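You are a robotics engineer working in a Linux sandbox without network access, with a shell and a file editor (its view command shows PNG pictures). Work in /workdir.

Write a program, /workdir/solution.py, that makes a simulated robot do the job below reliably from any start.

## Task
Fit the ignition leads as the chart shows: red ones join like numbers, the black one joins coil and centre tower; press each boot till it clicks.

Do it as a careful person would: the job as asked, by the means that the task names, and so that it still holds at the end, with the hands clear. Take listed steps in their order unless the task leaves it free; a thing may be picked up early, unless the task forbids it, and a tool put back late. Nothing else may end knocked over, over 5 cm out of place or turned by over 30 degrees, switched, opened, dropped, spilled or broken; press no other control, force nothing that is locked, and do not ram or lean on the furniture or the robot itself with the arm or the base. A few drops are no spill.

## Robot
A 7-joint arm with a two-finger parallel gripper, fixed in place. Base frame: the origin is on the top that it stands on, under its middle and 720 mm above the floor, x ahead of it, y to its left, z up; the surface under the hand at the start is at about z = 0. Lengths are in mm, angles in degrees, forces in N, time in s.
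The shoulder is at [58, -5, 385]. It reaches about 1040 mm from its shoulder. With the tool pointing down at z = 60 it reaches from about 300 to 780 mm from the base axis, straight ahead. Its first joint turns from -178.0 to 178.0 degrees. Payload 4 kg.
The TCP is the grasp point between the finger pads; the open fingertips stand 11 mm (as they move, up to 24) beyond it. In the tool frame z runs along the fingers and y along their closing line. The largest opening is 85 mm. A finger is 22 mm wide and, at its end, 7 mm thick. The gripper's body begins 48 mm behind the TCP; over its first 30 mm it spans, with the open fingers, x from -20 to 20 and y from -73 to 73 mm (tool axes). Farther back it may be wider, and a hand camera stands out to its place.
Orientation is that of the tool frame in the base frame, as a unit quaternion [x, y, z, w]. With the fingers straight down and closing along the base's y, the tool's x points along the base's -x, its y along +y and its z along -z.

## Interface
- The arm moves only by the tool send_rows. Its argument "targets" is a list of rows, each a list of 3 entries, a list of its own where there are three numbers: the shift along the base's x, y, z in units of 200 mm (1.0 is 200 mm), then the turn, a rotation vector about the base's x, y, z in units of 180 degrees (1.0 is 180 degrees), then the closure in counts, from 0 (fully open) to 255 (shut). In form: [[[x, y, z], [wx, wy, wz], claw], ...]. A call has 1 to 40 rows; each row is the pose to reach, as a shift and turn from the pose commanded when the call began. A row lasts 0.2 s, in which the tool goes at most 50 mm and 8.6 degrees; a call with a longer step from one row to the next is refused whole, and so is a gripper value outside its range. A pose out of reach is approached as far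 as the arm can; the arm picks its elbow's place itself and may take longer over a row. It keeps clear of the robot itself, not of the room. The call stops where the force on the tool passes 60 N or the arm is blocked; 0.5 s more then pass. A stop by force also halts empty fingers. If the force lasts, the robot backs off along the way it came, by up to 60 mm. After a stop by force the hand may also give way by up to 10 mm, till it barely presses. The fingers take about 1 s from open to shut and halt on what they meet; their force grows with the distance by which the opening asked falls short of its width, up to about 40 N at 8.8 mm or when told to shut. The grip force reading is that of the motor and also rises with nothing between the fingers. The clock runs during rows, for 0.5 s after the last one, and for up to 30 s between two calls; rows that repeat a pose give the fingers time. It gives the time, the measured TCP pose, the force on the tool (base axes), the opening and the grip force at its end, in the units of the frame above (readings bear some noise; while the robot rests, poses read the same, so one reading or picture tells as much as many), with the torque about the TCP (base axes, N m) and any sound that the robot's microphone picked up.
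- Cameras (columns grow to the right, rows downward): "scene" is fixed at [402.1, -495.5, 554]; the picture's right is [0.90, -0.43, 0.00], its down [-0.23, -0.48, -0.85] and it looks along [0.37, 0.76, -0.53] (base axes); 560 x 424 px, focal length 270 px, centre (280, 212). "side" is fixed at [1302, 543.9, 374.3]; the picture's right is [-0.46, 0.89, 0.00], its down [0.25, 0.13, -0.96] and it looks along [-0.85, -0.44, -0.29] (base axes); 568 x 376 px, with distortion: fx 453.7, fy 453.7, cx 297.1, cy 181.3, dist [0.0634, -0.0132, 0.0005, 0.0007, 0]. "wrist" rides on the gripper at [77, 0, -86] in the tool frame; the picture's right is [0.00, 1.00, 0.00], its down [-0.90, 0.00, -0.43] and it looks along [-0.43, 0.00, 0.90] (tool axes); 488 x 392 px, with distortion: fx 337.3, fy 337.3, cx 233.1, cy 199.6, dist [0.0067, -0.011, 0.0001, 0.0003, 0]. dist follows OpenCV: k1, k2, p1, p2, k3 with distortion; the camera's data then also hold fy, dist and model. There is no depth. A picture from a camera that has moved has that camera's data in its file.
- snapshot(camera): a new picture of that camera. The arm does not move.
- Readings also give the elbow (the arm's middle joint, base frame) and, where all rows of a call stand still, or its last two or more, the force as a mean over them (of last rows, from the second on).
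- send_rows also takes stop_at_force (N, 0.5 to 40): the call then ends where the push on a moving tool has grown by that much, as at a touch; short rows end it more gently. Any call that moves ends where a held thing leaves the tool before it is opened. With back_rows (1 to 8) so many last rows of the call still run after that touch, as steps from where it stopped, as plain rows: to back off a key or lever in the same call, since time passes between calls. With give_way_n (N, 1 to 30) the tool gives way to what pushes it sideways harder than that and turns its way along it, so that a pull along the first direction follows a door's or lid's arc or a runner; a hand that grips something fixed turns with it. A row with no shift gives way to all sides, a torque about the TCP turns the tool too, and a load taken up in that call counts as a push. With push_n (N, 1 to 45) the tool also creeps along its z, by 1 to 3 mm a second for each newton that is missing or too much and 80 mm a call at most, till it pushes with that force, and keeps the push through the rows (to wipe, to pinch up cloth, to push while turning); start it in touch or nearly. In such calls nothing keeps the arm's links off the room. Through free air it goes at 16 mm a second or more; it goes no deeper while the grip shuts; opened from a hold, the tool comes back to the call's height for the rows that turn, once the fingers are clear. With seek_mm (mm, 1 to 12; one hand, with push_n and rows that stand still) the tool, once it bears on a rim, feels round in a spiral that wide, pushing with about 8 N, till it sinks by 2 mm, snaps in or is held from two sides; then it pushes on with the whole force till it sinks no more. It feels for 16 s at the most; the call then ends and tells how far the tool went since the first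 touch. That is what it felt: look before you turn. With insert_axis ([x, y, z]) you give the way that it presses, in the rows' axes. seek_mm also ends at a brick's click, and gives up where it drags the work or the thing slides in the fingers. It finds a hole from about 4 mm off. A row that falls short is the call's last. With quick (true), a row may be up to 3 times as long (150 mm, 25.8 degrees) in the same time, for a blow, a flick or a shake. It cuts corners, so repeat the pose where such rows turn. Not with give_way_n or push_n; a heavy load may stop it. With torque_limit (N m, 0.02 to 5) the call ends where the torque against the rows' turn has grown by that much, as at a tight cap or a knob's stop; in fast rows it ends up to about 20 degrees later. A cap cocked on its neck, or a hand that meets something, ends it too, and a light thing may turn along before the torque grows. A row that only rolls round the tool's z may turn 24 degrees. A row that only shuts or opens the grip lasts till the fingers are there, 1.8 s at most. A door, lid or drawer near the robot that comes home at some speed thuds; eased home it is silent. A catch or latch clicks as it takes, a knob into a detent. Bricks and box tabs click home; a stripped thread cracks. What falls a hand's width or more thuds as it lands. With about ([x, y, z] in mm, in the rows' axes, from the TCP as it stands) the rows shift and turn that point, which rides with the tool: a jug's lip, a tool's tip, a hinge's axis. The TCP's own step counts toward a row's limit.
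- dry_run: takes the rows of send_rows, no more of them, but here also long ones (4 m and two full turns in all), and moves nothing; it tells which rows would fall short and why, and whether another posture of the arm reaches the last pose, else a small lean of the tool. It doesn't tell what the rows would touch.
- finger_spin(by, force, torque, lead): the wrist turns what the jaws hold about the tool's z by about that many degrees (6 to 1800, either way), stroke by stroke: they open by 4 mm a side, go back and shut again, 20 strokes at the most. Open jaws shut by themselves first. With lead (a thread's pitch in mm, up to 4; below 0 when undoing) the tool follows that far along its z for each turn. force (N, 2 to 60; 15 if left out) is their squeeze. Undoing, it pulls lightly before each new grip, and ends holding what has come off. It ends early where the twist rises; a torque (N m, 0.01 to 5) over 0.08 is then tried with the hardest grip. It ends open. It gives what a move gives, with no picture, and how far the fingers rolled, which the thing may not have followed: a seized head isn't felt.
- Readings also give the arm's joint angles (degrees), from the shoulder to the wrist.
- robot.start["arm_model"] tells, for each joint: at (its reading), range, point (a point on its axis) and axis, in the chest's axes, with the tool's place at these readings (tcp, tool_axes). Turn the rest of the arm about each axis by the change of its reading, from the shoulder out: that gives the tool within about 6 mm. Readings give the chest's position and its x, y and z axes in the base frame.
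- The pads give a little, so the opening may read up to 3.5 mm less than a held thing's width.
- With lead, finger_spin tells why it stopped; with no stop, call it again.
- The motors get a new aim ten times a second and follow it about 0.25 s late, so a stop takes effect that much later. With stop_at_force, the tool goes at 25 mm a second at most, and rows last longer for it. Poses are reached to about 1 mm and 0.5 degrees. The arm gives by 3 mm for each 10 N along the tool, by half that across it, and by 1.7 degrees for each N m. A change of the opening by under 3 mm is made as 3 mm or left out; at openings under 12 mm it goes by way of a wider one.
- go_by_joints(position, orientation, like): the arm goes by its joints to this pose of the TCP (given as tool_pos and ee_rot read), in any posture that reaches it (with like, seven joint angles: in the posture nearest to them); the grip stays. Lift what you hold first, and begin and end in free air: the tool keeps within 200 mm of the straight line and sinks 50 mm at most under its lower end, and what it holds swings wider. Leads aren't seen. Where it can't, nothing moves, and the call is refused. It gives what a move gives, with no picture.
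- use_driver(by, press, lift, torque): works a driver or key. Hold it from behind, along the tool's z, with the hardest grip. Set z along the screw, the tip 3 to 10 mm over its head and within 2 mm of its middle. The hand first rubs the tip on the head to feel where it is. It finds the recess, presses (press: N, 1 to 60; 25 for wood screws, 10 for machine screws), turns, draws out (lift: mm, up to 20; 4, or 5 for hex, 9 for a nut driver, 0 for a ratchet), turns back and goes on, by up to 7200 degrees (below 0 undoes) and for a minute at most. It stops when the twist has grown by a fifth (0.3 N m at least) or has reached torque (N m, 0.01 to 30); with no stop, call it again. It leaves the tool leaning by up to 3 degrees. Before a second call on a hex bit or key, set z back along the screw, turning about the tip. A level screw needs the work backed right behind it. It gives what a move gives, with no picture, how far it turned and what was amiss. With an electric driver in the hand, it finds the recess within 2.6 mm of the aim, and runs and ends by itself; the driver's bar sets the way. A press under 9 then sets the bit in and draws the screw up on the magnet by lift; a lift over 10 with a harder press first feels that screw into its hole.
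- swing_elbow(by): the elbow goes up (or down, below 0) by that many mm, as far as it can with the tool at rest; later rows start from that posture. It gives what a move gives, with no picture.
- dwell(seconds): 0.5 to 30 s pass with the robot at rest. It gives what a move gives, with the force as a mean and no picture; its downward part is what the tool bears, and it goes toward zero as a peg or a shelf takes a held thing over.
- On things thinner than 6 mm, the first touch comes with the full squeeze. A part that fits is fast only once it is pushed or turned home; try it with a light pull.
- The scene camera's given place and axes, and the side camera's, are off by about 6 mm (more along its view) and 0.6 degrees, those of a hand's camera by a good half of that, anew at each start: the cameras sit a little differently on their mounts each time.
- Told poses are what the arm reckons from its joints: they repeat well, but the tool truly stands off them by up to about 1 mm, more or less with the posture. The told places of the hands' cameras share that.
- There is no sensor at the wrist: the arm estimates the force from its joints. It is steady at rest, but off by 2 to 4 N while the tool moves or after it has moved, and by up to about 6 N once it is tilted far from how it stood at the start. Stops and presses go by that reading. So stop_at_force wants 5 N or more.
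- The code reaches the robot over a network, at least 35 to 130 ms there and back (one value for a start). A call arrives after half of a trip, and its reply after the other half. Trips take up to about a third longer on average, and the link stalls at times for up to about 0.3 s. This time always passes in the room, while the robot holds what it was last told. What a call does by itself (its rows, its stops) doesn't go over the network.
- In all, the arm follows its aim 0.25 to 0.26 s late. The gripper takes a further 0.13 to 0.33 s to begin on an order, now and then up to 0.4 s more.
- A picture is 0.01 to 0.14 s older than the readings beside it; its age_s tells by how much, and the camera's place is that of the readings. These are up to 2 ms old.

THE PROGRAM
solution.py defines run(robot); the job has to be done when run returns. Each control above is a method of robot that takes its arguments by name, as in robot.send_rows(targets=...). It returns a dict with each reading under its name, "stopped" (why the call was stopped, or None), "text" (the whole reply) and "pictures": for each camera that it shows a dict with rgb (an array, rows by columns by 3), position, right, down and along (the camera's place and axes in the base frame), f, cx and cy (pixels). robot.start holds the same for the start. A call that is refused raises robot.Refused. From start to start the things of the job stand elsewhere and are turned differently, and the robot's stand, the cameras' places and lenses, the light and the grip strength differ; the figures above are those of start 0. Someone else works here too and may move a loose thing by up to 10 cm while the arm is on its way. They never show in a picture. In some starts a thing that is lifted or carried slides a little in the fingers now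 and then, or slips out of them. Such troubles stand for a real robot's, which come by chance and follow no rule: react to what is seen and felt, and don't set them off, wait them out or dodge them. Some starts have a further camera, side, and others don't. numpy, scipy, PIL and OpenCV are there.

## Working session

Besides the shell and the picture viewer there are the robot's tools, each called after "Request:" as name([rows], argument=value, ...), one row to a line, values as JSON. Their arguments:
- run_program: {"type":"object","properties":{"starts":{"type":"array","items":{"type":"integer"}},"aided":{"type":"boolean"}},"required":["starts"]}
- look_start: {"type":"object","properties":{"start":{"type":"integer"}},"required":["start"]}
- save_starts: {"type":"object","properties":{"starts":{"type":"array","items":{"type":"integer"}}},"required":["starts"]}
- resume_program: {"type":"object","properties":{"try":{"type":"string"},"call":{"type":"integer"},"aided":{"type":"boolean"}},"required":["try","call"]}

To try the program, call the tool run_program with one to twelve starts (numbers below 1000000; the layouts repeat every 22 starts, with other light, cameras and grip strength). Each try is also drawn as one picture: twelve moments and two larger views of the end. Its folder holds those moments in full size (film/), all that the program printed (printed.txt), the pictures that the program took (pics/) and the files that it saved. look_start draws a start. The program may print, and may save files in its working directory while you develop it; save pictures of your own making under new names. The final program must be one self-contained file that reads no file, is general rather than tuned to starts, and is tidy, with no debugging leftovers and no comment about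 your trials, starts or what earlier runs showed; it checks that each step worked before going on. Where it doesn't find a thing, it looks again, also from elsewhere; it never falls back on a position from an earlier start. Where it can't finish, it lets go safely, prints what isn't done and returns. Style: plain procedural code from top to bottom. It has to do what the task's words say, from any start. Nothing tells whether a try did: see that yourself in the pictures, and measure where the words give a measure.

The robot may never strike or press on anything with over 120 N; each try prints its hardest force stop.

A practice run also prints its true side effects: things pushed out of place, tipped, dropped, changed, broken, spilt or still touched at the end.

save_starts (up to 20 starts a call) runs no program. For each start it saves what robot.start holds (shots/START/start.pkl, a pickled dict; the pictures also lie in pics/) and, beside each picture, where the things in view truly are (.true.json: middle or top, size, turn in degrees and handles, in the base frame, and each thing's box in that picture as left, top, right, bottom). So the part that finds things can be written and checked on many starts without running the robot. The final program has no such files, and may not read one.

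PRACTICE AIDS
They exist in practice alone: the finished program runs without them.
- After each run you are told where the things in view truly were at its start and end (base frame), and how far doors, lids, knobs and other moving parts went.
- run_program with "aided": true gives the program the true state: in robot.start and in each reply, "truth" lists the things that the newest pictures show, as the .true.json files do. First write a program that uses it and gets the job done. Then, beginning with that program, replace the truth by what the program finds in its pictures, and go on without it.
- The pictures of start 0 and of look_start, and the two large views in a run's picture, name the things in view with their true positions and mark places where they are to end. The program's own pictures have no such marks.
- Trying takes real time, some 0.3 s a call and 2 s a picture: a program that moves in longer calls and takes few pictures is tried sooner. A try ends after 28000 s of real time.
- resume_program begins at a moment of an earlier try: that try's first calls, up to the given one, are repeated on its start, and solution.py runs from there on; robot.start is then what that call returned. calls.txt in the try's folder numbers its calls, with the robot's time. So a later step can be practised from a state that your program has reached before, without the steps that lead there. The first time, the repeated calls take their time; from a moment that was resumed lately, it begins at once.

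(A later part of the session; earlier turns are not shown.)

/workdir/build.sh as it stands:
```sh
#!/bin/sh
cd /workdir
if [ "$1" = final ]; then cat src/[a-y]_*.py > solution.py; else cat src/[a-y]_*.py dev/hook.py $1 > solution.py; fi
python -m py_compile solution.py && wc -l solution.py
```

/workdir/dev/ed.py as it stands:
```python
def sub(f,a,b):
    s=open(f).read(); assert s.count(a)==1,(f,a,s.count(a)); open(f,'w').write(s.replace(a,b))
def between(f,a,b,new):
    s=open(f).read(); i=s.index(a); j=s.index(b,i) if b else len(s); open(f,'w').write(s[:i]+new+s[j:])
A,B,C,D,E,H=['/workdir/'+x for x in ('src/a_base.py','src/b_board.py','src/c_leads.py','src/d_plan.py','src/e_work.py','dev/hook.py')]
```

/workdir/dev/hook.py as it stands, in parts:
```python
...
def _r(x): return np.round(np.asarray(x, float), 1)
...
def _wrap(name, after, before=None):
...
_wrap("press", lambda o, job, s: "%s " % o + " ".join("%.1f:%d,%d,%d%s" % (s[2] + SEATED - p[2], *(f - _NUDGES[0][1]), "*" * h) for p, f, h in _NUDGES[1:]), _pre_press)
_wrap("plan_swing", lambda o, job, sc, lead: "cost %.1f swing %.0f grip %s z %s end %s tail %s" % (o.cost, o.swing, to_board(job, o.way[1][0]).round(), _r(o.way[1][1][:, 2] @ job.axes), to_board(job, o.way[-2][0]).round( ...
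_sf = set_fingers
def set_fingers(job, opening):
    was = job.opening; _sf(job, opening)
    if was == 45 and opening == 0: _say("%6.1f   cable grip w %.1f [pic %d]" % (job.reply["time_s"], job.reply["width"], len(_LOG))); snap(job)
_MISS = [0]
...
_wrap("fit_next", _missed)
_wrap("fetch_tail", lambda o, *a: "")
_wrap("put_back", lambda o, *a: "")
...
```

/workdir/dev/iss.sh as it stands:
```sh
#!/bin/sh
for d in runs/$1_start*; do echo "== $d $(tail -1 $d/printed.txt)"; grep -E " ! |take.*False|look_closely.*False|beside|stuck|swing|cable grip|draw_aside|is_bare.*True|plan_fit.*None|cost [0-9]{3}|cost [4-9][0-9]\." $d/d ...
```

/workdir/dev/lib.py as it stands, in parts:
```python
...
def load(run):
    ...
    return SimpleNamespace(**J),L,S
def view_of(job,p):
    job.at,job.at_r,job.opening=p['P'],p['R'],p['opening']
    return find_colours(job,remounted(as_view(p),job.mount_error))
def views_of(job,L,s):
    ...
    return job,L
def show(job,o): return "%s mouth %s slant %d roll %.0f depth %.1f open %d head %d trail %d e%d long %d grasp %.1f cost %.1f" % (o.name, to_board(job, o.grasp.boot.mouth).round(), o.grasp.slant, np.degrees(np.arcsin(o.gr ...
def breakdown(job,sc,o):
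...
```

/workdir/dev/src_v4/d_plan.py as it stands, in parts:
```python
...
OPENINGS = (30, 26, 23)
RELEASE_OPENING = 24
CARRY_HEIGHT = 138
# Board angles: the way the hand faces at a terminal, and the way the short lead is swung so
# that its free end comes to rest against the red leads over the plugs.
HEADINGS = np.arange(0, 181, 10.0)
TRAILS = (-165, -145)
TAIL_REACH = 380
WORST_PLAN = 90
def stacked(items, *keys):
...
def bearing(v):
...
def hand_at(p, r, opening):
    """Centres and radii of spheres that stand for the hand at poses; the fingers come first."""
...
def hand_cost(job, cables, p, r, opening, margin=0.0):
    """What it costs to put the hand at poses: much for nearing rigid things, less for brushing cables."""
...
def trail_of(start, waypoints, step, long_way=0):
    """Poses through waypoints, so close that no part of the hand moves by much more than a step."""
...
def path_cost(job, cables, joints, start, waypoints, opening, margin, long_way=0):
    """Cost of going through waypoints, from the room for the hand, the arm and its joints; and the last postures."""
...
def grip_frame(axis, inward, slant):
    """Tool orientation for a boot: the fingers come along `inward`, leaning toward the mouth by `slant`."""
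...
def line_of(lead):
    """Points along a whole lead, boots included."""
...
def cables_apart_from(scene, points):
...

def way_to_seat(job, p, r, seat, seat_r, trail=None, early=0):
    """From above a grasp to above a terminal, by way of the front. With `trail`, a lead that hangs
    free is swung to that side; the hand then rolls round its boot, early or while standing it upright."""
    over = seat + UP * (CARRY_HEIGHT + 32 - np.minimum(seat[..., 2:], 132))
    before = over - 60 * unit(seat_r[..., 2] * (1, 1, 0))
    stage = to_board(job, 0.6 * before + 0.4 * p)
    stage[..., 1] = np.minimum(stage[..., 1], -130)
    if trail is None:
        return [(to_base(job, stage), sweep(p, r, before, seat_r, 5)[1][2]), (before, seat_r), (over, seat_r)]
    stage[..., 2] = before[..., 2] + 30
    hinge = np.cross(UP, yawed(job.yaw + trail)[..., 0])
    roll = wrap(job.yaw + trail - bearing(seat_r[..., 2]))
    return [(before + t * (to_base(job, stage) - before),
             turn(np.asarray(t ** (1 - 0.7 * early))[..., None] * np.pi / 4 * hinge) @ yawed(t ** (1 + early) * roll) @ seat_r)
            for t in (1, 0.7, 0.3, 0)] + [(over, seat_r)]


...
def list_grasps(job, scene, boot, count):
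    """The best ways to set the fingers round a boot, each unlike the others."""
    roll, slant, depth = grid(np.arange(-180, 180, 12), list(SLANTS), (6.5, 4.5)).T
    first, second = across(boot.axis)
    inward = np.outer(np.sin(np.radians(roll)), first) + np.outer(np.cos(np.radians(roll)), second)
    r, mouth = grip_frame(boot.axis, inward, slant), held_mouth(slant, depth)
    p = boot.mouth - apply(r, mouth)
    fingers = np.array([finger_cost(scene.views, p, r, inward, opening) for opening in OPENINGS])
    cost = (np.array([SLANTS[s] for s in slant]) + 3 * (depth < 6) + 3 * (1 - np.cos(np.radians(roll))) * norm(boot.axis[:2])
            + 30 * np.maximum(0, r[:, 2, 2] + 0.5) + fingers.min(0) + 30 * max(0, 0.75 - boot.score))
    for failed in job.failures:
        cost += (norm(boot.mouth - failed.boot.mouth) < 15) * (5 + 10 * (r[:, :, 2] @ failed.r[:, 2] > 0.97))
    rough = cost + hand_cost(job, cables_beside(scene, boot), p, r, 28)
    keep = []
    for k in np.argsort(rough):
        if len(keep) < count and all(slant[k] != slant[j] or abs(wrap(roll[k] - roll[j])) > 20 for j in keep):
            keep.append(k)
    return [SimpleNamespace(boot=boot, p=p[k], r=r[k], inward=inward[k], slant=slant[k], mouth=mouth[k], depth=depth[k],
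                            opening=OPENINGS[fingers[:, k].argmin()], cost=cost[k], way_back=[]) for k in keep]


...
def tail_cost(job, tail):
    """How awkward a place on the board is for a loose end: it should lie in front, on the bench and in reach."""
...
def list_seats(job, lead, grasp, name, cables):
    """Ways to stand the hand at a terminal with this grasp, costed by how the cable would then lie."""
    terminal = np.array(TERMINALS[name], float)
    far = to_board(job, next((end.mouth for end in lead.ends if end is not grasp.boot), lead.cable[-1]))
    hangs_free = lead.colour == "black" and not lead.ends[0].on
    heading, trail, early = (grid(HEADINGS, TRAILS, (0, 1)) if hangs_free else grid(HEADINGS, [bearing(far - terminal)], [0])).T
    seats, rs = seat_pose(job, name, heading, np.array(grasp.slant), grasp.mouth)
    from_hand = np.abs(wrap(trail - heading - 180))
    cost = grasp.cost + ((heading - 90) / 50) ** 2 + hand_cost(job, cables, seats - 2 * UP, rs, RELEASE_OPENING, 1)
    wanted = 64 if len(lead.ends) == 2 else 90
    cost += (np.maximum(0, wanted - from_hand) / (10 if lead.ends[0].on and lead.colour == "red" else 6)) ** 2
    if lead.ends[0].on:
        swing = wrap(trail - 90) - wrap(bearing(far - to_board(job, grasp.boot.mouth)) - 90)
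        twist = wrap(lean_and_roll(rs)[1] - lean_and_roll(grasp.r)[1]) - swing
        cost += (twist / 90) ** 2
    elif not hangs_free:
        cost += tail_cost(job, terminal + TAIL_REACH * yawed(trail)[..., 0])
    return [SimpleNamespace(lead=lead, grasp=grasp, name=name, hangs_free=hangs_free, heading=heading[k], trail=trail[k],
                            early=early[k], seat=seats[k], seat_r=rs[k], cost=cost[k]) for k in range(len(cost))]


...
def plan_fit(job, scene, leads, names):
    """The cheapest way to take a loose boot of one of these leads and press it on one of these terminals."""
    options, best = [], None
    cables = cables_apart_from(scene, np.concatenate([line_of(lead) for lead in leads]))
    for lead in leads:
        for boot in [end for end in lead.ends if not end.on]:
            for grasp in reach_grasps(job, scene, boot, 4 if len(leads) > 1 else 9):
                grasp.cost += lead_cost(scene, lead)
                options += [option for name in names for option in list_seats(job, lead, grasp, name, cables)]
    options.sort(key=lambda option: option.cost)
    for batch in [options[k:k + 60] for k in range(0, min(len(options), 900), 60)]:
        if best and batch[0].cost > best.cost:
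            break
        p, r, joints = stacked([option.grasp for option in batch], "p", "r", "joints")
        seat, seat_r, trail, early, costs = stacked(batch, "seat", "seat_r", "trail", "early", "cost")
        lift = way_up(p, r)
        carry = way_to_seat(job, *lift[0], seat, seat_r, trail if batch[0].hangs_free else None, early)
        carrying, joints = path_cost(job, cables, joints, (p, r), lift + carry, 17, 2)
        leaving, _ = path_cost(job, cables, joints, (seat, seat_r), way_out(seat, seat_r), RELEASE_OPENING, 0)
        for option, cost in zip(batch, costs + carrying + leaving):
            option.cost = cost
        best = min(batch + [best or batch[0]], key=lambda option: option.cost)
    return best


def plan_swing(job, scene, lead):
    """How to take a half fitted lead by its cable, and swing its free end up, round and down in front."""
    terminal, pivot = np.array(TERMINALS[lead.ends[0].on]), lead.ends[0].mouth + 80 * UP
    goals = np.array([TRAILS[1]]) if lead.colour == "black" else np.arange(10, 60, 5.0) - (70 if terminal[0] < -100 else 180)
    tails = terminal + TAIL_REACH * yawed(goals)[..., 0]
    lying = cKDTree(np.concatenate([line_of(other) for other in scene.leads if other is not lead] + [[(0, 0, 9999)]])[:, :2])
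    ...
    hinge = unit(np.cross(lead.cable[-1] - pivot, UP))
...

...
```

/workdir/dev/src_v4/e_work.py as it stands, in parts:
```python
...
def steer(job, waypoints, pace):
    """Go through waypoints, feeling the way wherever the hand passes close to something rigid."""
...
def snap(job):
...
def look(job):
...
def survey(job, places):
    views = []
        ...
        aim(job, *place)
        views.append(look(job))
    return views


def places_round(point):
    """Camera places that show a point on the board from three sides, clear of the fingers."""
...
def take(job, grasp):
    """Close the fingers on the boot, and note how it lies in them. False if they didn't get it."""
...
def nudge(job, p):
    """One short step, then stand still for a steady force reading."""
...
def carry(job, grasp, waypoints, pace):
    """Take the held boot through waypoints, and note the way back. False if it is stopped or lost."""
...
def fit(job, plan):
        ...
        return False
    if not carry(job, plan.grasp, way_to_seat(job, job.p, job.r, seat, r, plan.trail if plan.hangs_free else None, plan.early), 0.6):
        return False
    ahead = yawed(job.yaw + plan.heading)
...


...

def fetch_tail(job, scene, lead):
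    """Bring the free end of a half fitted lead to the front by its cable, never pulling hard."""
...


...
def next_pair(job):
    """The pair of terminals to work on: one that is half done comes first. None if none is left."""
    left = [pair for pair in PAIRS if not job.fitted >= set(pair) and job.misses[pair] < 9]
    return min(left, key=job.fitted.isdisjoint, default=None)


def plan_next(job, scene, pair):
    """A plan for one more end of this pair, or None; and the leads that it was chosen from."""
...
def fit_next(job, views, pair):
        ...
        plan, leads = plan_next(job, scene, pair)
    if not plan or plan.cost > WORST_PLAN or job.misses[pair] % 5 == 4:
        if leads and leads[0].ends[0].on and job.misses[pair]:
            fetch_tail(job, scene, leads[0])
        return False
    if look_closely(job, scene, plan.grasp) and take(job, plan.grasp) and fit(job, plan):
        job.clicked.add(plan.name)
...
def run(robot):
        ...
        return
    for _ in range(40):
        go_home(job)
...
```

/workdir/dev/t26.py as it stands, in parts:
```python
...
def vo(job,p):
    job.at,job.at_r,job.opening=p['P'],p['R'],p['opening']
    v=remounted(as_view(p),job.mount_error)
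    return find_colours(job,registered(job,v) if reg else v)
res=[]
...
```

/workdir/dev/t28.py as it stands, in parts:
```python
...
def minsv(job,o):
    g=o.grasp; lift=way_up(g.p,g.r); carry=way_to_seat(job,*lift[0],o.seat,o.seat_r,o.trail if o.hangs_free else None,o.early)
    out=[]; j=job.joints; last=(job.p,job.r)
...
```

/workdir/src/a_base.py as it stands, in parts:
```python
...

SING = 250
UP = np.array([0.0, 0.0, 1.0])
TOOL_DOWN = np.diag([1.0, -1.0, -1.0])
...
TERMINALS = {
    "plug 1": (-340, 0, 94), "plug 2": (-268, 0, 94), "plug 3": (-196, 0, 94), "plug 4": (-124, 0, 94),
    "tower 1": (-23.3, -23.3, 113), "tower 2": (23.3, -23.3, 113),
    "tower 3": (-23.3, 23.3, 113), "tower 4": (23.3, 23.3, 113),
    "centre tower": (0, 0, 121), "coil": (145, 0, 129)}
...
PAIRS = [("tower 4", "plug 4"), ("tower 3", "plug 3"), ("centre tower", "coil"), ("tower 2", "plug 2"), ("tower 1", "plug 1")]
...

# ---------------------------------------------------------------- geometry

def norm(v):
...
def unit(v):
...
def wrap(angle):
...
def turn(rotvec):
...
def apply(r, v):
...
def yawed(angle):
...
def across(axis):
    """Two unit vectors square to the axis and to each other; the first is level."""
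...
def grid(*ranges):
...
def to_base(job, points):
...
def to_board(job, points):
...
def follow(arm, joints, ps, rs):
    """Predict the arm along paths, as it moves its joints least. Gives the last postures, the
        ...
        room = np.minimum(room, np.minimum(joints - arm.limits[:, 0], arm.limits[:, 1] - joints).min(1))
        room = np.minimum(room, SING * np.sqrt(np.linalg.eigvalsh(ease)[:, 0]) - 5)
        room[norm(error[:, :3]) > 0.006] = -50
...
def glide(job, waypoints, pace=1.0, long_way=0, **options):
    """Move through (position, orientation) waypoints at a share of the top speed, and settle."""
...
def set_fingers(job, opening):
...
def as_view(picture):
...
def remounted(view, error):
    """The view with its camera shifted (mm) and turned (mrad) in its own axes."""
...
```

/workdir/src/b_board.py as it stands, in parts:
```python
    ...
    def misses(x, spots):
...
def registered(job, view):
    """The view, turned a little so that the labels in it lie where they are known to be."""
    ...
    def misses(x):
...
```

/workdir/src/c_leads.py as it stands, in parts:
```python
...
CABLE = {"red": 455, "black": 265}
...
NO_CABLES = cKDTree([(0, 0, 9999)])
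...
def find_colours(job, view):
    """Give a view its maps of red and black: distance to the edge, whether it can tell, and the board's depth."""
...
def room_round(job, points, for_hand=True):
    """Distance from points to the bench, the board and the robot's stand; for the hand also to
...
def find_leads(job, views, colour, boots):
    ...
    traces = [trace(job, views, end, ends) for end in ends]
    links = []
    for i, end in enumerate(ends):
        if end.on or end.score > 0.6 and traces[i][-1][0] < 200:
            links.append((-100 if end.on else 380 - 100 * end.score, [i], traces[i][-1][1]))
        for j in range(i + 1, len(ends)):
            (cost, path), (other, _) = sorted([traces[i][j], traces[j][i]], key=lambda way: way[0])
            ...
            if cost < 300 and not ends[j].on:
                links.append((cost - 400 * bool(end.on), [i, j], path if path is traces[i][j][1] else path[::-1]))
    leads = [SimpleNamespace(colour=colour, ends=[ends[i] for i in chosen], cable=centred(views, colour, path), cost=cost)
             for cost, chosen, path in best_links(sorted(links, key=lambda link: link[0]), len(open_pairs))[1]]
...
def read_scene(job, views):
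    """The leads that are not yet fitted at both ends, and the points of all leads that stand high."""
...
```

```bash
cd /workdir && cat > /tmp/e.py <<'EOF'
exec(open('dev/ed.py').read())
sub(A,'SING * np.sqrt','420 * np.sqrt'); sub(A,'SING = 250\n','')
sub(D,'''def way_to_seat(job, p, r, seat, seat_r, trail=None, early=0):
    """From above a grasp to above a terminal, by way of the front. With `trail`, a lead that hangs
    free is swung to that side; the hand then rolls round its boot, early or while standing it upright."""''',
'''def way_to_seat(job, p, r, seat, seat_r, trail=None, early=0, wide=0):
    """From above a grasp to above a terminal, by way of the front. With `trail`, a lead that hangs free is
    swung to that side, wide or not; the hand then rolls round its boot, early or while standing it upright."""''')
sub(D,'''    stage[..., 2] = before[..., 2] + 30
''','''    stage[..., 2] = before[..., 2] + 30
    stage += np.multiply.outer(wide, WIDE)
''')
sub(D,'TAIL_REACH = 380','WIDE = (0, -80, 0)\nTAIL_REACH = 380')
sub(D,'''    heading, trail, early = (grid(HEADINGS, TRAILS, (0, 1)) if hangs_free else grid(HEADINGS, [bearing(far - terminal)], [0])).T
''','''    styles = (TRAILS, (0, 1), (0, 1)) if hangs_free else ([bearing(far - terminal)], [0], [0])
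    heading, trail, early, wide = grid(HEADINGS, *styles).T
''')
sub(D,"cost = grasp.cost + ((heading - 90) / 50) ** 2","cost = grasp.cost + wide + ((heading - 90) / 50) ** 2")
sub(D,"early=early[k], seat","early=early[k], wide=wide[k], seat")
sub(D,'''seat, seat_r, trail, early, costs = stacked(batch, "seat", "seat_r", "trail", "early", "cost")''','''seat, seat_r, trail, early, wide, costs = stacked(batch, "seat", "seat_r", "trail", "early", "wide", "cost")''')
sub(D,"else None, early)","else None, early, wide)")
sub(E,'''    if not carry(job, plan.grasp, way_to_seat(job, job.p, job.r, seat, r, plan.trail if plan.hangs_free else None, plan.early), 0.6):
''','''    way = way_to_seat(job, job.p, job.r, seat, r, plan.trail if plan.hangs_free else None, plan.early, plan.wide)
    if not carry(job, plan.grasp, way, 0.6):
''')
EOF
python /tmp/e.py; cd dev; sed -i 's/else None,o.early)/else None,o.early,o.wide)/' lib.py t28.py; cat > t29.py <<'EOF'
from lib import *
import lib
exec(open('t28.py').read().split('for run in')[0])
for run,k in eval(sys.argv[1]):
    job,L,S=load(run); SS=[x for x in S if x['kind']=='scene']; job.misses=dict.fromkeys(PAIRS,0); print(run, job.origin, job.yaw)
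    V=views_of(job,L,SS[k]); sc=read_scene(job,V)
    for lib.WIDE in ((0,0,0),(0,-80,0),(-80,0,0),(-70,-60,0),(70,-60,0),(0,0,70),(0,-40,-50)):
        o,_=plan_next(job,sc,next_pair(job))
        print('   ',lib.WIDE,'%s s%d h%d t%d e%d w%d l%d c%.1f sv %s'%(to_board(job,o.grasp.boot.mouth).round()[:2],o.grasp.slant,o.heading,o.trail,o.early,o.wide,o.grasp.long_way,o.cost,minsv(job,o)))
EOF
export OMP_NUM_THREADS=1 OPENBLAS_NUM_THREADS=1; python t29.py "[('019_start67',4),('019_start29',4),('019_start40',4),('019_start34',17)]" > /tmp/o1 2>&1 & python t29.py "[('017_start13',4),('017_start17',4),('017_start18',8),('019_start26',4)]" > /tmp/o2 2>&1; wait; cat /tmp/o1 /tmp/o2 | cut -c1-170
```

```text
019_start67 [ 335.5 -272.6    0. ] 135.17996444816632
    (0, 0, 0) [ 236. -101.] s55 h90 t-165 e0 w0 l0 c38.2 sv 0.121 0.192
    (0, -80, 0) [-126. -101.] s25 h90 t-145 e0 w1 l0 c20.9 sv 0.068 0.015[ 37  46 129 -82   2]
    (-80, 0, 0) [-126. -101.] s25 h120 t-165 e0 w1 l0 c6.8 sv 0.068 0.032[ 39  52 128 -98   9]
    (-70, -60, 0) [-126. -101.] s15 h130 t-165 e1 w1 l0 c9.6 sv 0.093 0.038[ 34  31 123 -99  12]
    (70, -60, 0) [-126. -101.] s25 h100 t-165 e1 w1 l0 c9.6 sv 0.068 0.034[ 31 -12 130 -88 -13]
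    (0, 0, 70) [-126. -101.] s25 h110 t-145 e0 w1 l0 c12.2 sv 0.068 0.021[ 20  40 137 -72  -5]
    (0, -40, -50) [-126. -101.] s25 h90 t-165 e1 w1 l0 c7.3 sv 0.068 0.042[ 38 -16 123 -83 -14]
019_start29 [ 335.6 -273.3    0. ] 134.97937463855675
    (0, 0, 0) [-148. -101.] s25 h110 t-165 e1 w0 l0 c14.8 sv 0.048 0.031[ 37 -13 122 -89 -11]
    (0, -80, 0) [215. -89.] s45 h80 t-165 e0 w1 l0 c13.2 sv 0.120 0.187
    (-80, 0, 0) [-148. -101.] s25 h110 t-165 e1 w0 l0 c14.8 sv 0.048 0.031[ 37 -13 122 -89 -11]
    (-70, -60, 0) [-148. -101.] s25 h110 t-165 e1 w0 l0 c14.8 sv 0.048 0.031[ 37 -13 122 -89 -11]
    (70, -60, 0) [-148. -101.] s25 h110 t-165 e1 w0 l0 c14.9 sv 0.048 0.031[ 37 -13 122 -89 -11]
    (0, 0, 70) [-148. -101.] s25 h110 t-165 e1 w0 l0 c14.9 sv 0.048 0.031[ 37 -13 122 -89 -11]
    (0, -40, -50) [-148. -101.] s25 h110 t-165 e1 w0 l0 c14.8 sv 0.048 0.031[ 37 -13 122 -89 -11]
019_start40 [ 370.3 -238.4    0. ] 134.82412442933014
    (0, 0, 0) [-171. -104.] s35 h100 t-165 e1 w0 l0 c18.3 sv 0.039[ 27  18 128 -64  -6] 0.034[ 39  -7 117 -91 -11]
    (0, -80, 0) [-171. -104.] s35 h100 t-165 e1 w0 l0 c18.4 sv 0.039[ 27  18 128 -64  -6] 0.034[ 39  -7 117 -91 -11]
    (-80, 0, 0) [-171. -104.] s35 h100 t-165 e1 w0 l0 c18.3 sv 0.039[ 27  18 128 -64  -6] 0.034[ 39  -7 117 -91 -11]
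    (-70, -60, 0) [-171. -104.] s35 h100 t-165 e1 w0 l0 c18.3 sv 0.039[ 27  18 128 -64  -6] 0.034[ 39  -7 117 -91 -11]
    (70, -60, 0) [-171. -104.] s35 h90 t-165 e1 w1 l0 c18.2 sv 0.039[ 27  18 128 -64  -6] 0.049
    (0, 0, 70) [-171. -104.] s35 h100 t-165 e1 w0 l0 c18.4 sv 0.039[ 27  18 128 -64  -6] 0.034[ 39  -7 117 -91 -11]
    (0, -40, -50) [-171. -104.] s15 h120 t-165 e1 w1 l0 c18.1 sv 0.095 0.065
019_start34 [ 430.8 -107.     0. ] 179.95313853562453
    (0, 0, 0) [-150.  -71.] s25 h100 t-145 e1 w0 l0 c69.3 sv 0.071 0.020[ 27  33 135 -75  -1]
    (0, -80, 0) [-150.  -71.] s25 h100 t-145 e1 w0 l0 c69.2 sv 0.071 0.020[ 27  33 135 -75  -1]
    (-80, 0, 0) [-150.  -71.] s25 h110 t-145 e1 w1 l0 c54.3 sv 0.071 0.021[ 37  43 129 -78  -2]
    (-70, -60, 0) [-150.  -71.] s25 h110 t-165 e0 w1 l0 c63.0 sv 0.071 0.035[ 36  15 122 -71   4]
    (70, -60, 0) [-150.  -71.] s25 h70 t-165 e1 w1 l0 c49.7 sv 0.071 0.023[ 25 -18 135 -94  -9]
    (0, 0, 70) [-150.  -71.] s25 h70 t-145 e0 w1 l0 c70.3 sv 0.071 0.016[ 19  41 135 -75   2]
    (0, -40, -50) [-150.  -71.] s25 h70 t-165 e1 w1 l0 c45.9 sv 0.071 0.036[ 37 -28 126 -88 -13]
017_start13 [429.7  -6.6   0. ] 179.93244574580862
    (0, 0, 0) [-130. -105.] s25 h110 t-165 e1 w0 l0 c15.0 sv 0.064 0.015[ 30  -2 128 -92  -5]
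    (0, -80, 0) [-130. -105.] s25 h110 t-165 e1 w0 l0 c15.1 sv 0.064 0.015[ 30  -2 128 -92  -5]
    (-80, 0, 0) [-130. -105.] s15 h100 t-165 e1 w1 l0 c13.1 sv 0.069 0.038[  32   30  125 -110    4]
    (-70, -60, 0) [-130. -105.] s15 h120 t-165 e1 w1 l0 c8.7 sv 0.069 0.044[ 35  34 125 -99  14]
    (70, -60, 0) [-130. -105.] s25 h90 t-165 e0 w1 l0 c13.6 sv 0.064 0.033[ 29 -12 132 -90 -13]
    (0, 0, 70) [-130. -105.] s25 h110 t-165 e1 w0 l0 c15.2 sv 0.064 0.015[ 30  -2 128 -92  -5]
    (0, -40, -50) [-130. -105.] s25 h80 t-165 e1 w1 l0 c10.4 sv 0.064 0.042[ 36 -21 125 -92 -15]
017_start17 [ 370.  -237.6    0. ] 134.96967071478045
    (0, 0, 0) [ -98. -111.] s25 h110 t-165 e0 w0 l0 c4.3 sv 0.040[ 29  27 131 -61   1] 0.034[ 34  -9 125 -91 -12]
    (0, -80, 0) [ -98. -111.] s25 h110 t-165 e0 w0 l0 c4.3 sv 0.040[ 29  27 131 -61   1] 0.034[ 34  -9 125 -91 -12]
    (-80, 0, 0) [ -98. -111.] s25 h110 t-165 e0 w0 l0 c4.3 sv 0.040[ 29  27 131 -61   1] 0.034[ 34  -9 125 -91 -12]
    (-70, -60, 0) [ -98. -111.] s25 h110 t-165 e0 w0 l0 c4.3 sv 0.040[ 29  27 131 -61   1] 0.034[ 34  -9 125 -91 -12]
    (70, -60, 0) [ -98. -111.] s25 h110 t-165 e0 w0 l0 c4.3 sv 0.040[ 29  27 131 -61   1] 0.034[ 34  -9 125 -91 -12]
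    (0, 0, 70) [ -98. -111.] s25 h110 t-165 e0 w0 l0 c4.3 sv 0.040[ 29  27 131 -61   1] 0.034[ 34  -9 125 -91 -12]
    (0, -40, -50) [ -98. -111.] s25 h110 t-165 e0 w0 l0 c4.3 sv 0.040[ 29  27 131 -61   1] 0.034[ 34  -9 125 -91 -12]
017_start18 [ 370.6 -237.1    0. ] 134.99270036085582
    (0, 0, 0) [-171.  -88.] s35 h110 t-165 e1 w0 l0 c35.0 sv 0.029[ 29  33 128 -71  -2] 0.030[ 39  -1 118 -87 -10]
    (0, -80, 0) [-171.  -88.] s35 h110 t-165 e1 w1 l0 c34.4 sv 0.029[ 29  33 128 -71  -2] 0.034[ 40   1 116 -91 -11]
    (-80, 0, 0) [-171.  -88.] s35 h110 t-165 e1 w0 l0 c35.0 sv 0.029[ 29  33 128 -71  -2] 0.030[ 39  -1 118 -87 -10]
    (-70, -60, 0) [-171.  -88.] s35 h110 t-165 e1 w0 l0 c35.0 sv 0.029[ 29  33 128 -71  -2] 0.030[ 39  -1 118 -87 -10]
    (70, -60, 0) [-171.  -88.] s35 h110 t-165 e0 w1 l0 c31.7 sv 0.029[ 29  33 128 -71  -2] 0.045
    (0, 0, 70) [-171.  -88.] s35 h110 t-165 e1 w0 l0 c35.3 sv 0.029[ 29  33 128 -71  -2] 0.030[ 39  -1 118 -87 -10]
    (0, -40, -50) [-171.  -88.] s35 h110 t-165 e1 w1 l0 c32.1 sv 0.029[ 29  33 128 -71  -2] 0.042[ 42  -6 116 -90 -14]
019_start26 [ 369.  -237.6    0. ] 135.11395386700386
    (0, 0, 0) [-104.  -90.] s25 h130 t-165 e0 w0 l0 c16.4 sv 0.100 0.040[ 41  63 135 -94  15]
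    (0, -80, 0) [-104.  -90.] s25 h120 t-145 e0 w1 l0 c8.7 sv 0.100 0.041[ 43  60 131 -99  13]
    (-80, 0, 0) [-104.  -90.] s25 h130 t-165 e0 w0 l0 c16.4 sv 0.100 0.040[ 41  63 135 -94  15]
    (-70, -60, 0) [-104.  -90.] s25 h120 t-145 e0 w1 l0 c7.3 sv 0.100 0.050
    (70, -60, 0) [-104.  -90.] s25 h130 t-165 e0 w0 l0 c16.4 sv 0.100 0.040[ 41  63 135 -94  15]
    (0, 0, 70) [-104.  -90.] s25 h130 t-165 e0 w0 l0 c16.2 sv 0.100 0.040[ 41  63 135 -94  15]
    (0, -40, -50) [-104.  -90.] s25 h130 t-165 e0 w1 l0 c8.9 sv 0.100 0.042[ 41  46 130 -97  15]
```

```bash
cd /workdir && cat > /tmp/e.py <<'EOF'
exec(open('dev/ed.py').read())
for f in (D,E):
    s=open(f).read()
    s=s.replace('early=0, wide=0','early=0, low=0').replace('wide or not','high or low').replace('np.multiply.outer(wide, WIDE)','np.multiply.outer(low, (0, -40, -50))').replace('WIDE = (0, -80, 0)\n','')
    s=s.replace('early, wide','early, low').replace('+ wide +','+ low +').replace('wide=wide[k]','low=low[k]').replace('"wide"','"low"').replace('plan.wide','plan.low')
    open(f,'w').write(s)
sub(D,'''(norm(boot.mouth - failed.boot.mouth) < 15) * (5 + 10 *''','''(norm(boot.mouth - failed.boot.mouth) < 25) * (12 + 10 *''')
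sub(C,'''    links = []
    for i, end in enumerate(ends):
        if end.on or end.score > 0.6 and traces[i][-1][0] < 200:
            links.append((-100 if end.on else 380 - 100 * end.score, [i], traces[i][-1][1]))
''','''    links, aloft = [], [100 * (end.mouth[2] > 110) for end in ends]
    for i, end in enumerate(ends):
        if end.on or end.score > 0.6 and traces[i][-1][0] < 200:
            links.append((-100 if end.on else 380 - 100 * end.score + aloft[i], [i], traces[i][-1][1]))
''')
sub(C,'''                links.append((cost - 400 * bool(end.on), [i, j], path if path is traces[i][j][1] else path[::-1]))
''','''                cost += -400 if end.on else aloft[i] + aloft[j]
                links.append((cost, [i, j], path if path is traces[i][j][1] else path[::-1]))
''')
between(D,'def plan_swing',None,'''def crowding(job, scene, lead, spots):
    """How near other leads lie to these places on the board."""
    lying = np.concatenate([line_of(other) for other in scene.leads if other is not lead] + [[(9999, 0, 0)]])
    return np.maximum(0, 5 - cKDTree(lying[:, :2]).query(to_base(job, spots)[..., :2])[0] / 10)


def swing_round(job, scene, lead):
    """Turns and shifts that swing the free end of a half fitted lead up, round and down in front."""
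    terminal, pivot = np.array(TERMINALS[lead.ends[0].on]), lead.ends[0].mouth + 80 * UP
    goals = np.array([TRAILS[1]]) if lead.colour == "black" else np.arange(10, 60, 5.0) - (70 if terminal[0] < -100 else 180)
    tails = terminal + TAIL_REACH * yawed(goals)[..., 0]
    goal = goals[np.argmin(tail_cost(job, tails) + crowding(job, scene, lead, tails))]
    swing = wrap(goal + 90) - wrap(bearing(lead.cable[-1] - pivot) - job.yaw + 90)
    hinge = unit(np.cross(lead.cable[-1] - pivot, UP))
    turns = [yawed(share * swing) @ turn(np.radians(rise) * hinge)
             for rise, share in [(20, 0)] + [(40, share) for share in np.linspace(0, 1, 6)] + [(20, 1), (3, 1)]]
    return [(r, pivot - r @ pivot) for r in turns]


def lay_out(job, scene, lead):
    """Turns and shifts that lift a loose lead and lay it along the board, where its boots lie free."""
    middle, goals = lead.cable[len(lead.cable) // 2], grid(np.arange(-150, 0, 20), np.arange(-200, -110, 10), [4])
    ends = goals + np.multiply.outer((-1, 1), [(CABLE[lead.colour] / 2 + 30, 0, 0)])
    near = norm(to_base(job, goals) - middle) < 40
    goal = to_base(job, goals[np.argmin((tail_cost(job, ends) + crowding(job, scene, lead, ends)).sum(0) + 9 * near)])
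    r = yawed(wrap(2 * (job.yaw - bearing(lead.cable[-1] - lead.cable[0]))) / 2)
    return [(np.eye(3), 70 * UP), (r, goal + 70 * UP - r @ middle), (r, goal + 8 * UP - r @ middle)]


def plan_move(job, scene, lead):
    """How to take a lead by its cable and bring it to where its loose boots are easier to take."""
    moves, best_share = (swing_round(job, scene, lead), 0.65) if lead.ends[0].on else (lay_out(job, scene, lead), 0.5)
    share, roll, slant, sign = grid(best_share + np.arange(-0.15, 0.16, 0.05), np.arange(-75, 76, 25), (-25, 0, 25), (-1, 1)).T
    k = np.int32(share * len(lead.cable))
    axis = unit(lead.cable[k + 3] - lead.cable[k - 3]) * sign[:, None]
    first, second = across(axis)
    inward = np.sin(np.radians(roll))[:, None] * first + np.cos(np.radians(roll))[:, None] * second
    r = grip_frame(axis, inward, slant)
    p = lead.cable[k] - np.clip(27 - room_round(job, lead.cable[k], for_hand=False), 8, 20.5)[:, None] * r[..., 2]
    way = [(p - 130 * r[..., 2], r), (p, r)] + [(p @ turned.T + shifted, turned @ r) for turned, shifted in moves]
    way.append((way[-1][0] - 110 * way[-1][1][..., 2], way[-1][1]))
    cost = path_cost(job, cables_apart_from(scene, line_of(lead)), job.joints, (job.p, job.r), way, CABLE_OPENING, 1)[0]
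    cost += 20 * np.abs(share - best_share) + (roll / 50) ** 2 + (slant / 25) ** 2 + 30 * np.maximum(0, r[:, 2, 2] + 0.4)
    cost += 3 * crowding(job, scene, lead, to_board(job, lead.cable[k])) * (lead.cable[k, 2] < 40)
    best = cost.argmin()
    return SimpleNamespace(way=[(p[best], r[best]) for p, r in way], cost=cost[best])
''')
sub(D,'RELEASE_OPENING = 24\n','RELEASE_OPENING = 24\nCABLE_OPENING = 36\n')
between(E,'def fetch_tail','# ------','''def move_lead(job, scene, lead):
    """Take a lead by its cable and bring its loose boots to the front, never pulling hard."""
    plan = plan_move(job, scene, lead)
    if plan.cost > WORST_PLAN:
        return
    job.opening, (p, r) = CABLE_OPENING, plan.way[1]
    if glide(job, plan.way[:1]) and steer(job, [(p - 20 * r[:, 2], r)], 0.4):
        if not glide(job, [(p, r)], 0.15, stop_at_force=9):
            nudge(job, job.at - 2 * r[:, 2])
        set_fingers(job, 0)
        if 3 < job.reply["width"] < 12:
            for waypoint in plan.way[2:-1]:
                if not glide(job, [waypoint], 0.5, stop_at_force=12):
                    break
    set_fingers(job, CABLE_OPENING)
    steer(job, [(job.p - 110 * job.r[:, 2], job.r)], 0.5)
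    job.failures = []


''')
sub(E,'''    if not plan or plan.cost > WORST_PLAN or job.misses[pair] % 5 == 4:
        if leads and leads[0].ends[0].on and job.misses[pair]:
            fetch_tail(job, scene, leads[0])
        return False
''','''    fresh = job.fitted.isdisjoint(pair) and not job.misses[pair]
    if not plan or plan.cost > (WORST_PLAN / 2 if fresh else WORST_PLAN) or job.misses[pair] % 4 == 3:
        if plan or leads and job.misses[pair]:
            move_lead(job, scene, plan.lead if plan else leads[0])
        return False
''')
sub(E,'''        views.append(look(job))
    return views


def places_round''','''        views.append(find_colours(job, registered(job, remounted(snap(job), job.mount_error))))
    return views


def places_round''')
sub(E,"job.misses[pair] < 9]","job.misses[pair] < 12]")
sub(E,"range(40)","range(50)")
between(H,'_wrap("plan_swing"','_sf =','''_wrap("plan_move", lambda o, job, sc, lead: "cost %.1f %s grip %s z %s end %s tail %s" % (o.cost, lead.colour, to_board(job, o.way[1][0]).round(), _r(o.way[1][1][:, 2] @ job.axes), to_board(job, o.way[-2][0]).round(), to_board(job, lead.cable[-1]).round()))
''')
sub(H,'was == 45','was == CABLE_OPENING'); sub(H,'"fetch_tail"','"move_lead"'); sub(H,'e%d long','e%d%d long'); sub(H,'o.early,','o.early, o.low,')
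sub('dev/lib.py','''    return find_colours(job,remounted(as_view(p),job.mount_error))''','''    v=remounted(as_view(p),job.mount_error)
    return find_colours(job,registered(job,v) if reg else v)''')
sub('dev/lib.py','def view_of(job,p):','def view_of(job,p,reg=True):')
EOF
python /tmp/e.py; sed -i 's/o\.wide/o.low/' dev/*.py; sed -i 's/swing|/plan_move|/' dev/iss.sh; cd dev; cat > t30.py <<'EOF'
from lib import *
for run,k in eval(sys.argv[1]):
    job,L,S=load(run); SS=[x for x in S if x['kind']=='scene']; job.misses=dict.fromkeys(PAIRS,0)
    V=views_of(job,L,SS[k]); sc=read_scene(job,V)
    p,leads=plan_next(job,sc,next_pair(job)); print(run,k,p and show(job,p))
    for lead in leads:
        t=time.process_time(); o=plan_move(job,sc,lead)
        print('    %.1fs cost %.1f'%(time.process_time()-t,o.cost),[to_board(job,w[0]).round().tolist() for w in o.way[1:-1]][::1 if len(o.way)<8 else 3], (o.way[1][1][:,2]@job.axes).round(2))
EOF
export OMP_NUM_THREADS=1 OPENBLAS_NUM_THREADS=1; python t30.py "[('019_start34',5),('019_start34',17),('019_start56',5),('019_start56',6),('019_start56',9),('019_start56',10),('019_start43',0),('019_start67',5),('017_start18',7)]"
```

```text
019_start34 5 centre tower mouth [-150.  -49.   16.] slant 25 roll 24 depth 4.5 open 30 head 70 trail -165 e0 long 0 grasp 19.8 cost 37.6
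    0.9s cost 131.5 [[74.0, -61.0, 28.0], [74.0, -61.0, 98.0], [-50.0, -119.0, 95.0], [-50.0, -119.0, 33.0]] [ 0.  0. -1.]
019_start34 17 centre tower mouth [-149.  -71.    8.] slant 25 roll 12 depth 4.5 open 23 head 70 trail -165 e1 long 0 grasp 63.5 cost 74.1
    0.8s cost 298.6 [[21.0, -75.0, 25.0], [21.0, -75.0, 95.0], [-99.0, -129.0, 95.0], [-99.0, -129.0, 33.0]] [-0.   0.4 -0.9]
019_start56 5 centre tower mouth [202. -91.   8.] slant 25 roll -12 depth 4.5 open 30 head 70 trail -165 e1 long 0 grasp 30.3 cost 107.4
    0.9s cost 120.4 [[23.0, -77.0, 27.0], [23.0, -77.0, 97.0], [-150.0, -139.0, 93.0], [-150.0, -139.0, 31.0]] [ 0.1  0.4 -0.9]
019_start56 6 centre tower mouth [203. -91.   8.] slant 35 roll -12 depth 4.5 open 30 head 70 trail -165 e1 long 0 grasp 37.1 cost 53.6
    1.8s cost 90.5 [[24.0, -78.0, 28.0], [24.0, -78.0, 98.0], [-150.0, -138.0, 92.0], [-150.0, -138.0, 30.0]] [ 0.1  0.4 -0.9]
019_start56 9 None
    1.3s cost 9.7 [[-65.0, -2.0, 147.0], [-108.0, -27.0, 277.0], [-125.0, -76.0, 277.0], [-95.0, -106.0, 158.0]] [-0.5  0.7 -0.5]
019_start56 10 None
    1.4s cost 5.8 [[-51.0, -2.0, 135.0], [-89.0, -27.0, 277.0], [-106.0, -81.0, 277.0], [-80.0, -111.0, 146.0]] [-0.4  0.7 -0.5]
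019_start43 0 plug 4 mouth [-302.  -94.    9.] slant 35 roll -0 depth 6.5 open 30 head 80 trail -34 e0 long 0 grasp 0.3 cost 3.1
    0.8s cost 14.7 [[-154.0, -115.0, 27.0], [-154.0, -115.0, 97.0], [-70.0, -200.0, 94.0], [-70.0, -200.0, 32.0]] [-0. -0. -1.]
    0.6s cost 5.8 [[-33.0, -184.0, 24.0], [-33.0, -184.0, 94.0], [-70.0, -202.0, 96.0], [-70.0, -202.0, 34.0]] [-0. -0. -1.]
    0.7s cost 6.8 [[-219.0, -234.0, 23.0], [-219.0, -234.0, 93.0], [-130.0, -202.0, 95.0], [-130.0, -202.0, 33.0]] [ 0.  0. -1.]
    0.7s cost 9.9 [[-34.0, -146.0, 27.0], [-34.0, -146.0, 97.0], [-71.0, -200.0, 93.0], [-71.0, -200.0, 31.0]] [ 0. -0. -1.]
019_start67 5 centre tower mouth [ 109. -359.  -13.] slant 35 roll -23 depth 6.5 open 30 head 110 trail -165 e1 long 0 grasp 1.8 cost 1.9
    1.0s cost 8.1 [[-25.0, -184.0, 27.0], [-25.0, -184.0, 97.0], [-169.0, -179.0, 91.0], [-169.0, -179.0, 29.0]] [-0.   0.1 -1. ]
017_start18 7 centre tower mouth [-170.  -80.    8.] slant 25 roll 12 depth 4.5 open 30 head 110 trail -145 e0 long 0 grasp 29.8 cost 44.3
    0.8s cost 31.8 [[59.0, -91.0, 23.0], [59.0, -91.0, 93.0], [10.0, -198.0, 94.0], [10.0, -198.0, 32.0]] [ 0.  0. -1.]
```

```bash
cd /workdir && cat > /tmp/e.py <<'EOF'
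exec(open('dev/ed.py').read())
sub(D,'''    moves, best_share = (swing_round(job, scene, lead), 0.65) if lead.ends[0].on else (lay_out(job, scene, lead), 0.5)
    share, roll, slant, sign = grid(best_share + np.arange(-0.15, 0.16, 0.05), np.arange(-75, 76, 25), (-25, 0, 25), (-1, 1)).T
''','''    if lead.ends[0].on:
        moves, best_share, shares, rolls = swing_round(job, scene, lead), 0.65, (0.5, 0.6, 0.7), np.arange(-75, 76, 25)
    else:
        moves, best_share, shares, rolls = lay_out(job, scene, lead), 0.5, np.arange(0.15, 0.86, 0.07), (-10, 0, 10)
    share, roll, slant, sign = grid(shares, rolls, (-40, -20, 0, 20, 40), (-1, 1)).T
''')
sub(D,'''    p = lead.cable[k] - np.clip(27 - room_round(job, lead.cable[k], for_hand=False), 8, 20.5)[:, None] * r[..., 2]
''','''    lying = room_round(job, lead.cable[k], for_hand=False) < 14
    p = lead.cable[k] - apply(r, np.where(lying[:, None], np.outer(slant, (-0.22, 0, 0)) + (0, 0, 20.5), (0, 0, 8)))
''')
sub(D,'CABLE_OPENING = 36','CABLE_OPENING = 34')
sub(D,'''lead.cable[k])) * (lead.cable[k, 2] < 40)''','''lead.cable[k])) * lying''')
EOF
python /tmp/e.py; cd dev; cat >> t30.py <<'EOF'
        j=job.joints; last=(job.p,job.r); c=cables_apart_from(sc,line_of(lead))
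        for k,w in enumerate(o.way if len(leads)==1 and not lead.ends[0].on else []):
            ps,rs=trail_of(last,[(w[0][None],w[1][None])],14); last=w
            j,room,links=follow(job.arm,j,ps,rs); cen,rad=hand_at(w[0],w[1],34); gap=room_round(job,cen)-rad
            print('       leg %d hand %.1f rigid %.1f arm %.0f low %.0f room %.0f %s'%(k,hand_cost(job,c,ps,rs,34,1).max(),hand_cost(job,NO_CABLES,ps,rs,34,1).max(),c.query(links)[0].min(),room_round(job,links[:,:,1:]).min(),room[0],j[0].round()),gap.argmin(),'%.1f'%gap.min())
EOF
export OMP_NUM_THREADS=1 OPENBLAS_NUM_THREADS=1; python t30.py "[('019_start34',5),('019_start34',17),('019_start56',5),('017_start18',7)]"
```

```text
019_start34 5 centre tower mouth [-150.  -49.   16.] slant 25 roll 24 depth 4.5 open 30 head 70 trail -165 e0 long 0 grasp 19.8 cost 37.6
    1.0s cost 13.1 [[93.0, -64.0, 30.0], [93.0, -64.0, 100.0], [-31.0, -122.0, 97.0], [-31.0, -122.0, 35.0]] [ 0.1  0.2 -1. ]
       leg 0 hand 0.0 rigid 0.0 arm 281 low 220 room 11 [ 36.  32.  40. 134. -23.  26.  25.] 1 63.8
       leg 1 hand 1.1 rigid 0.0 arm 144 low 250 room 9 [  9.  52.  10. 135. -34.  -4.  35.] 5 2.8
       leg 2 hand 0.3 rigid 0.0 arm 157 low 247 room 8 [ 21.  40.  25. 137. -32.  11.  35.] 11 28.3
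       leg 3 hand 5.5 rigid 0.0 arm 218 low 254 room 11 [ 33.  48.  35. 112. -29.  33.  23.] 11 48.7
       leg 4 hand 0.0 rigid 0.0 arm 182 low 317 room 32 [ 29.  56.  28. 112. -34.  25.  26.] 4 9.3
       leg 5 hand 0.0 rigid 0.0 arm 192 low 319 room 33 [ 38.  44.  40. 110. -26.  41.  19.] 1 82.1
019_start34 17 centre tower mouth [-149.  -71.    8.] slant 25 roll 12 depth 4.5 open 23 head 70 trail -165 e1 long 0 grasp 63.5 cost 74.1
    0.9s cost 58.3 [[-53.0, -70.0, 28.0], [-53.0, -70.0, 98.0], [-173.0, -124.0, 98.0], [-173.0, -124.0, 36.0]] [ 0.3  0.2 -0.9]
       leg 0 hand 0.1 rigid 0.0 arm 222 low 249 room 35 [ 29.  61.  50.  79. -30.  76.  22.] 5 63.7
       leg 1 hand 52.0 rigid 52.0 arm 173 low 343 room 43 [ 27.  70.  44.  89. -37.  59.  28.] 5 -0.8
       leg 2 hand 0.1 rigid 0.0 arm 178 low 343 room 52 [ 28.  62.  48.  91. -33.  65.  27.] 1 11.0
       leg 3 hand 0.2 rigid 0.0 arm 164 low 344 room 33 [ 24.  72.  47.  57. -33.  84.  14.] 21 67.1
       leg 4 hand 0.0 rigid 0.0 arm 142 low 350 room 34 [ 23.  78.  46.  56. -36.  80.  13.] 4 8.7
       leg 5 hand 0.0 rigid 0.0 arm 145 low 350 room 21 [ 20.  74.  47.  41. -33.  96.   8.] 19 104.1
019_start56 5 centre tower mouth [202. -91.   8.] slant 25 roll -12 depth 4.5 open 30 head 70 trail -165 e1 long 0 grasp 30.3 cost 107.4
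    0.8s cost 9.1 [[65.0, -78.0, 30.0], [65.0, -78.0, 100.0], [-108.0, -134.0, 95.0], [-108.0, -134.0, 33.0]] [-0.1  0.2 -1. ]
       leg 0 hand 0.0 rigid 0.0 arm 280 low 236 room 9 [ 19.  27.  11. 136.  20.  18. 146.] 0 68.1
       leg 1 hand 1.9 rigid 0.0 arm 153 low 244 room 8 [ 19.  53.  18. 136.  21. -10. 144.] 4 3.1
       leg 2 hand 0.8 rigid 0.0 arm 163 low 246 room 8 [ 16.  38.  15. 137.  24.   4. 145.] 0 29.4
       leg 3 hand 0.0 rigid 0.0 arm 196 low 251 room 10 [ 11.  47.   1. 104.  21.  28. 153.] 5 69.6
       leg 4 hand 0.0 rigid 0.0 arm 160 low 339 room 23 [ 12.  54.   4. 104.  22.  21. 150.] 5 7.6
       leg 5 hand 0.0 rigid 0.0 arm 168 low 334 room 22 [ 12.  41.  -0. 104.  20.  34. 153.] 5 115.6
017_start18 7 centre tower mouth [-170.  -80.    8.] slant 25 roll 12 depth 4.5 open 30 head 110 trail -145 e0 long 0 grasp 29.8 cost 44.3
    0.7s cost 22.6 [[105.0, -97.0, 28.0], [105.0, -97.0, 98.0], [56.0, -202.0, 100.0], [56.0, -202.0, 38.0]] [ 0.6  0.  -0.8]
       leg 0 hand 0.0 rigid 0.0 arm 176 low 339 room 30 [-19.  55.  18.  85. -21.  77.   1.] 19 41.2
       leg 1 hand 0.0 rigid 0.0 arm 103 low 322 room 42 [-18.  63.  14.  99. -26.  56.   5.] 4 5.0
       leg 2 hand 0.0 rigid 0.0 arm 109 low 331 room 44 [-17.  54.  16. 101. -24.  63.   3.] 19 42.0
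       leg 3 hand 0.0 rigid 0.0 arm 145 low 340 room 42 [-10.  60.  14.  80. -25.  75.  -8.] 4 76.4
       leg 4 hand 0.0 rigid 0.0 arm 153 low 342 room 43 [-10.  67.  13.  79. -27.  70.  -6.] 4 14.4
       leg 5 hand 0.0 rigid 0.0 arm 157 low 343 room 30 [-13.  63.  15.  65. -24.  87. -10.] 4 105.9
```

```bash
cd /workdir && cat > /tmp/e.py <<'EOF'
exec(open('dev/ed.py').read())
sub(E,'''        if not glide(job, [(p, r)], 0.15, stop_at_force=9):''','''        if not glide(job, [(p + 4 * r[:, 2], r)], 0.15, stop_at_force=9):''')
EOF
python /tmp/e.py; ./build.sh && sed -i 's|plan.cost > (WORST_PLAN / 2 if fresh|plan.cost > (-50 if fresh|' solution.py && grep -n "if fresh" solution.py
```

```text
1458 solution.py
1330:    if not plan or plan.cost > (-50 if fresh else WORST_PLAN) or job.misses[pair] % 4 == 3:
```

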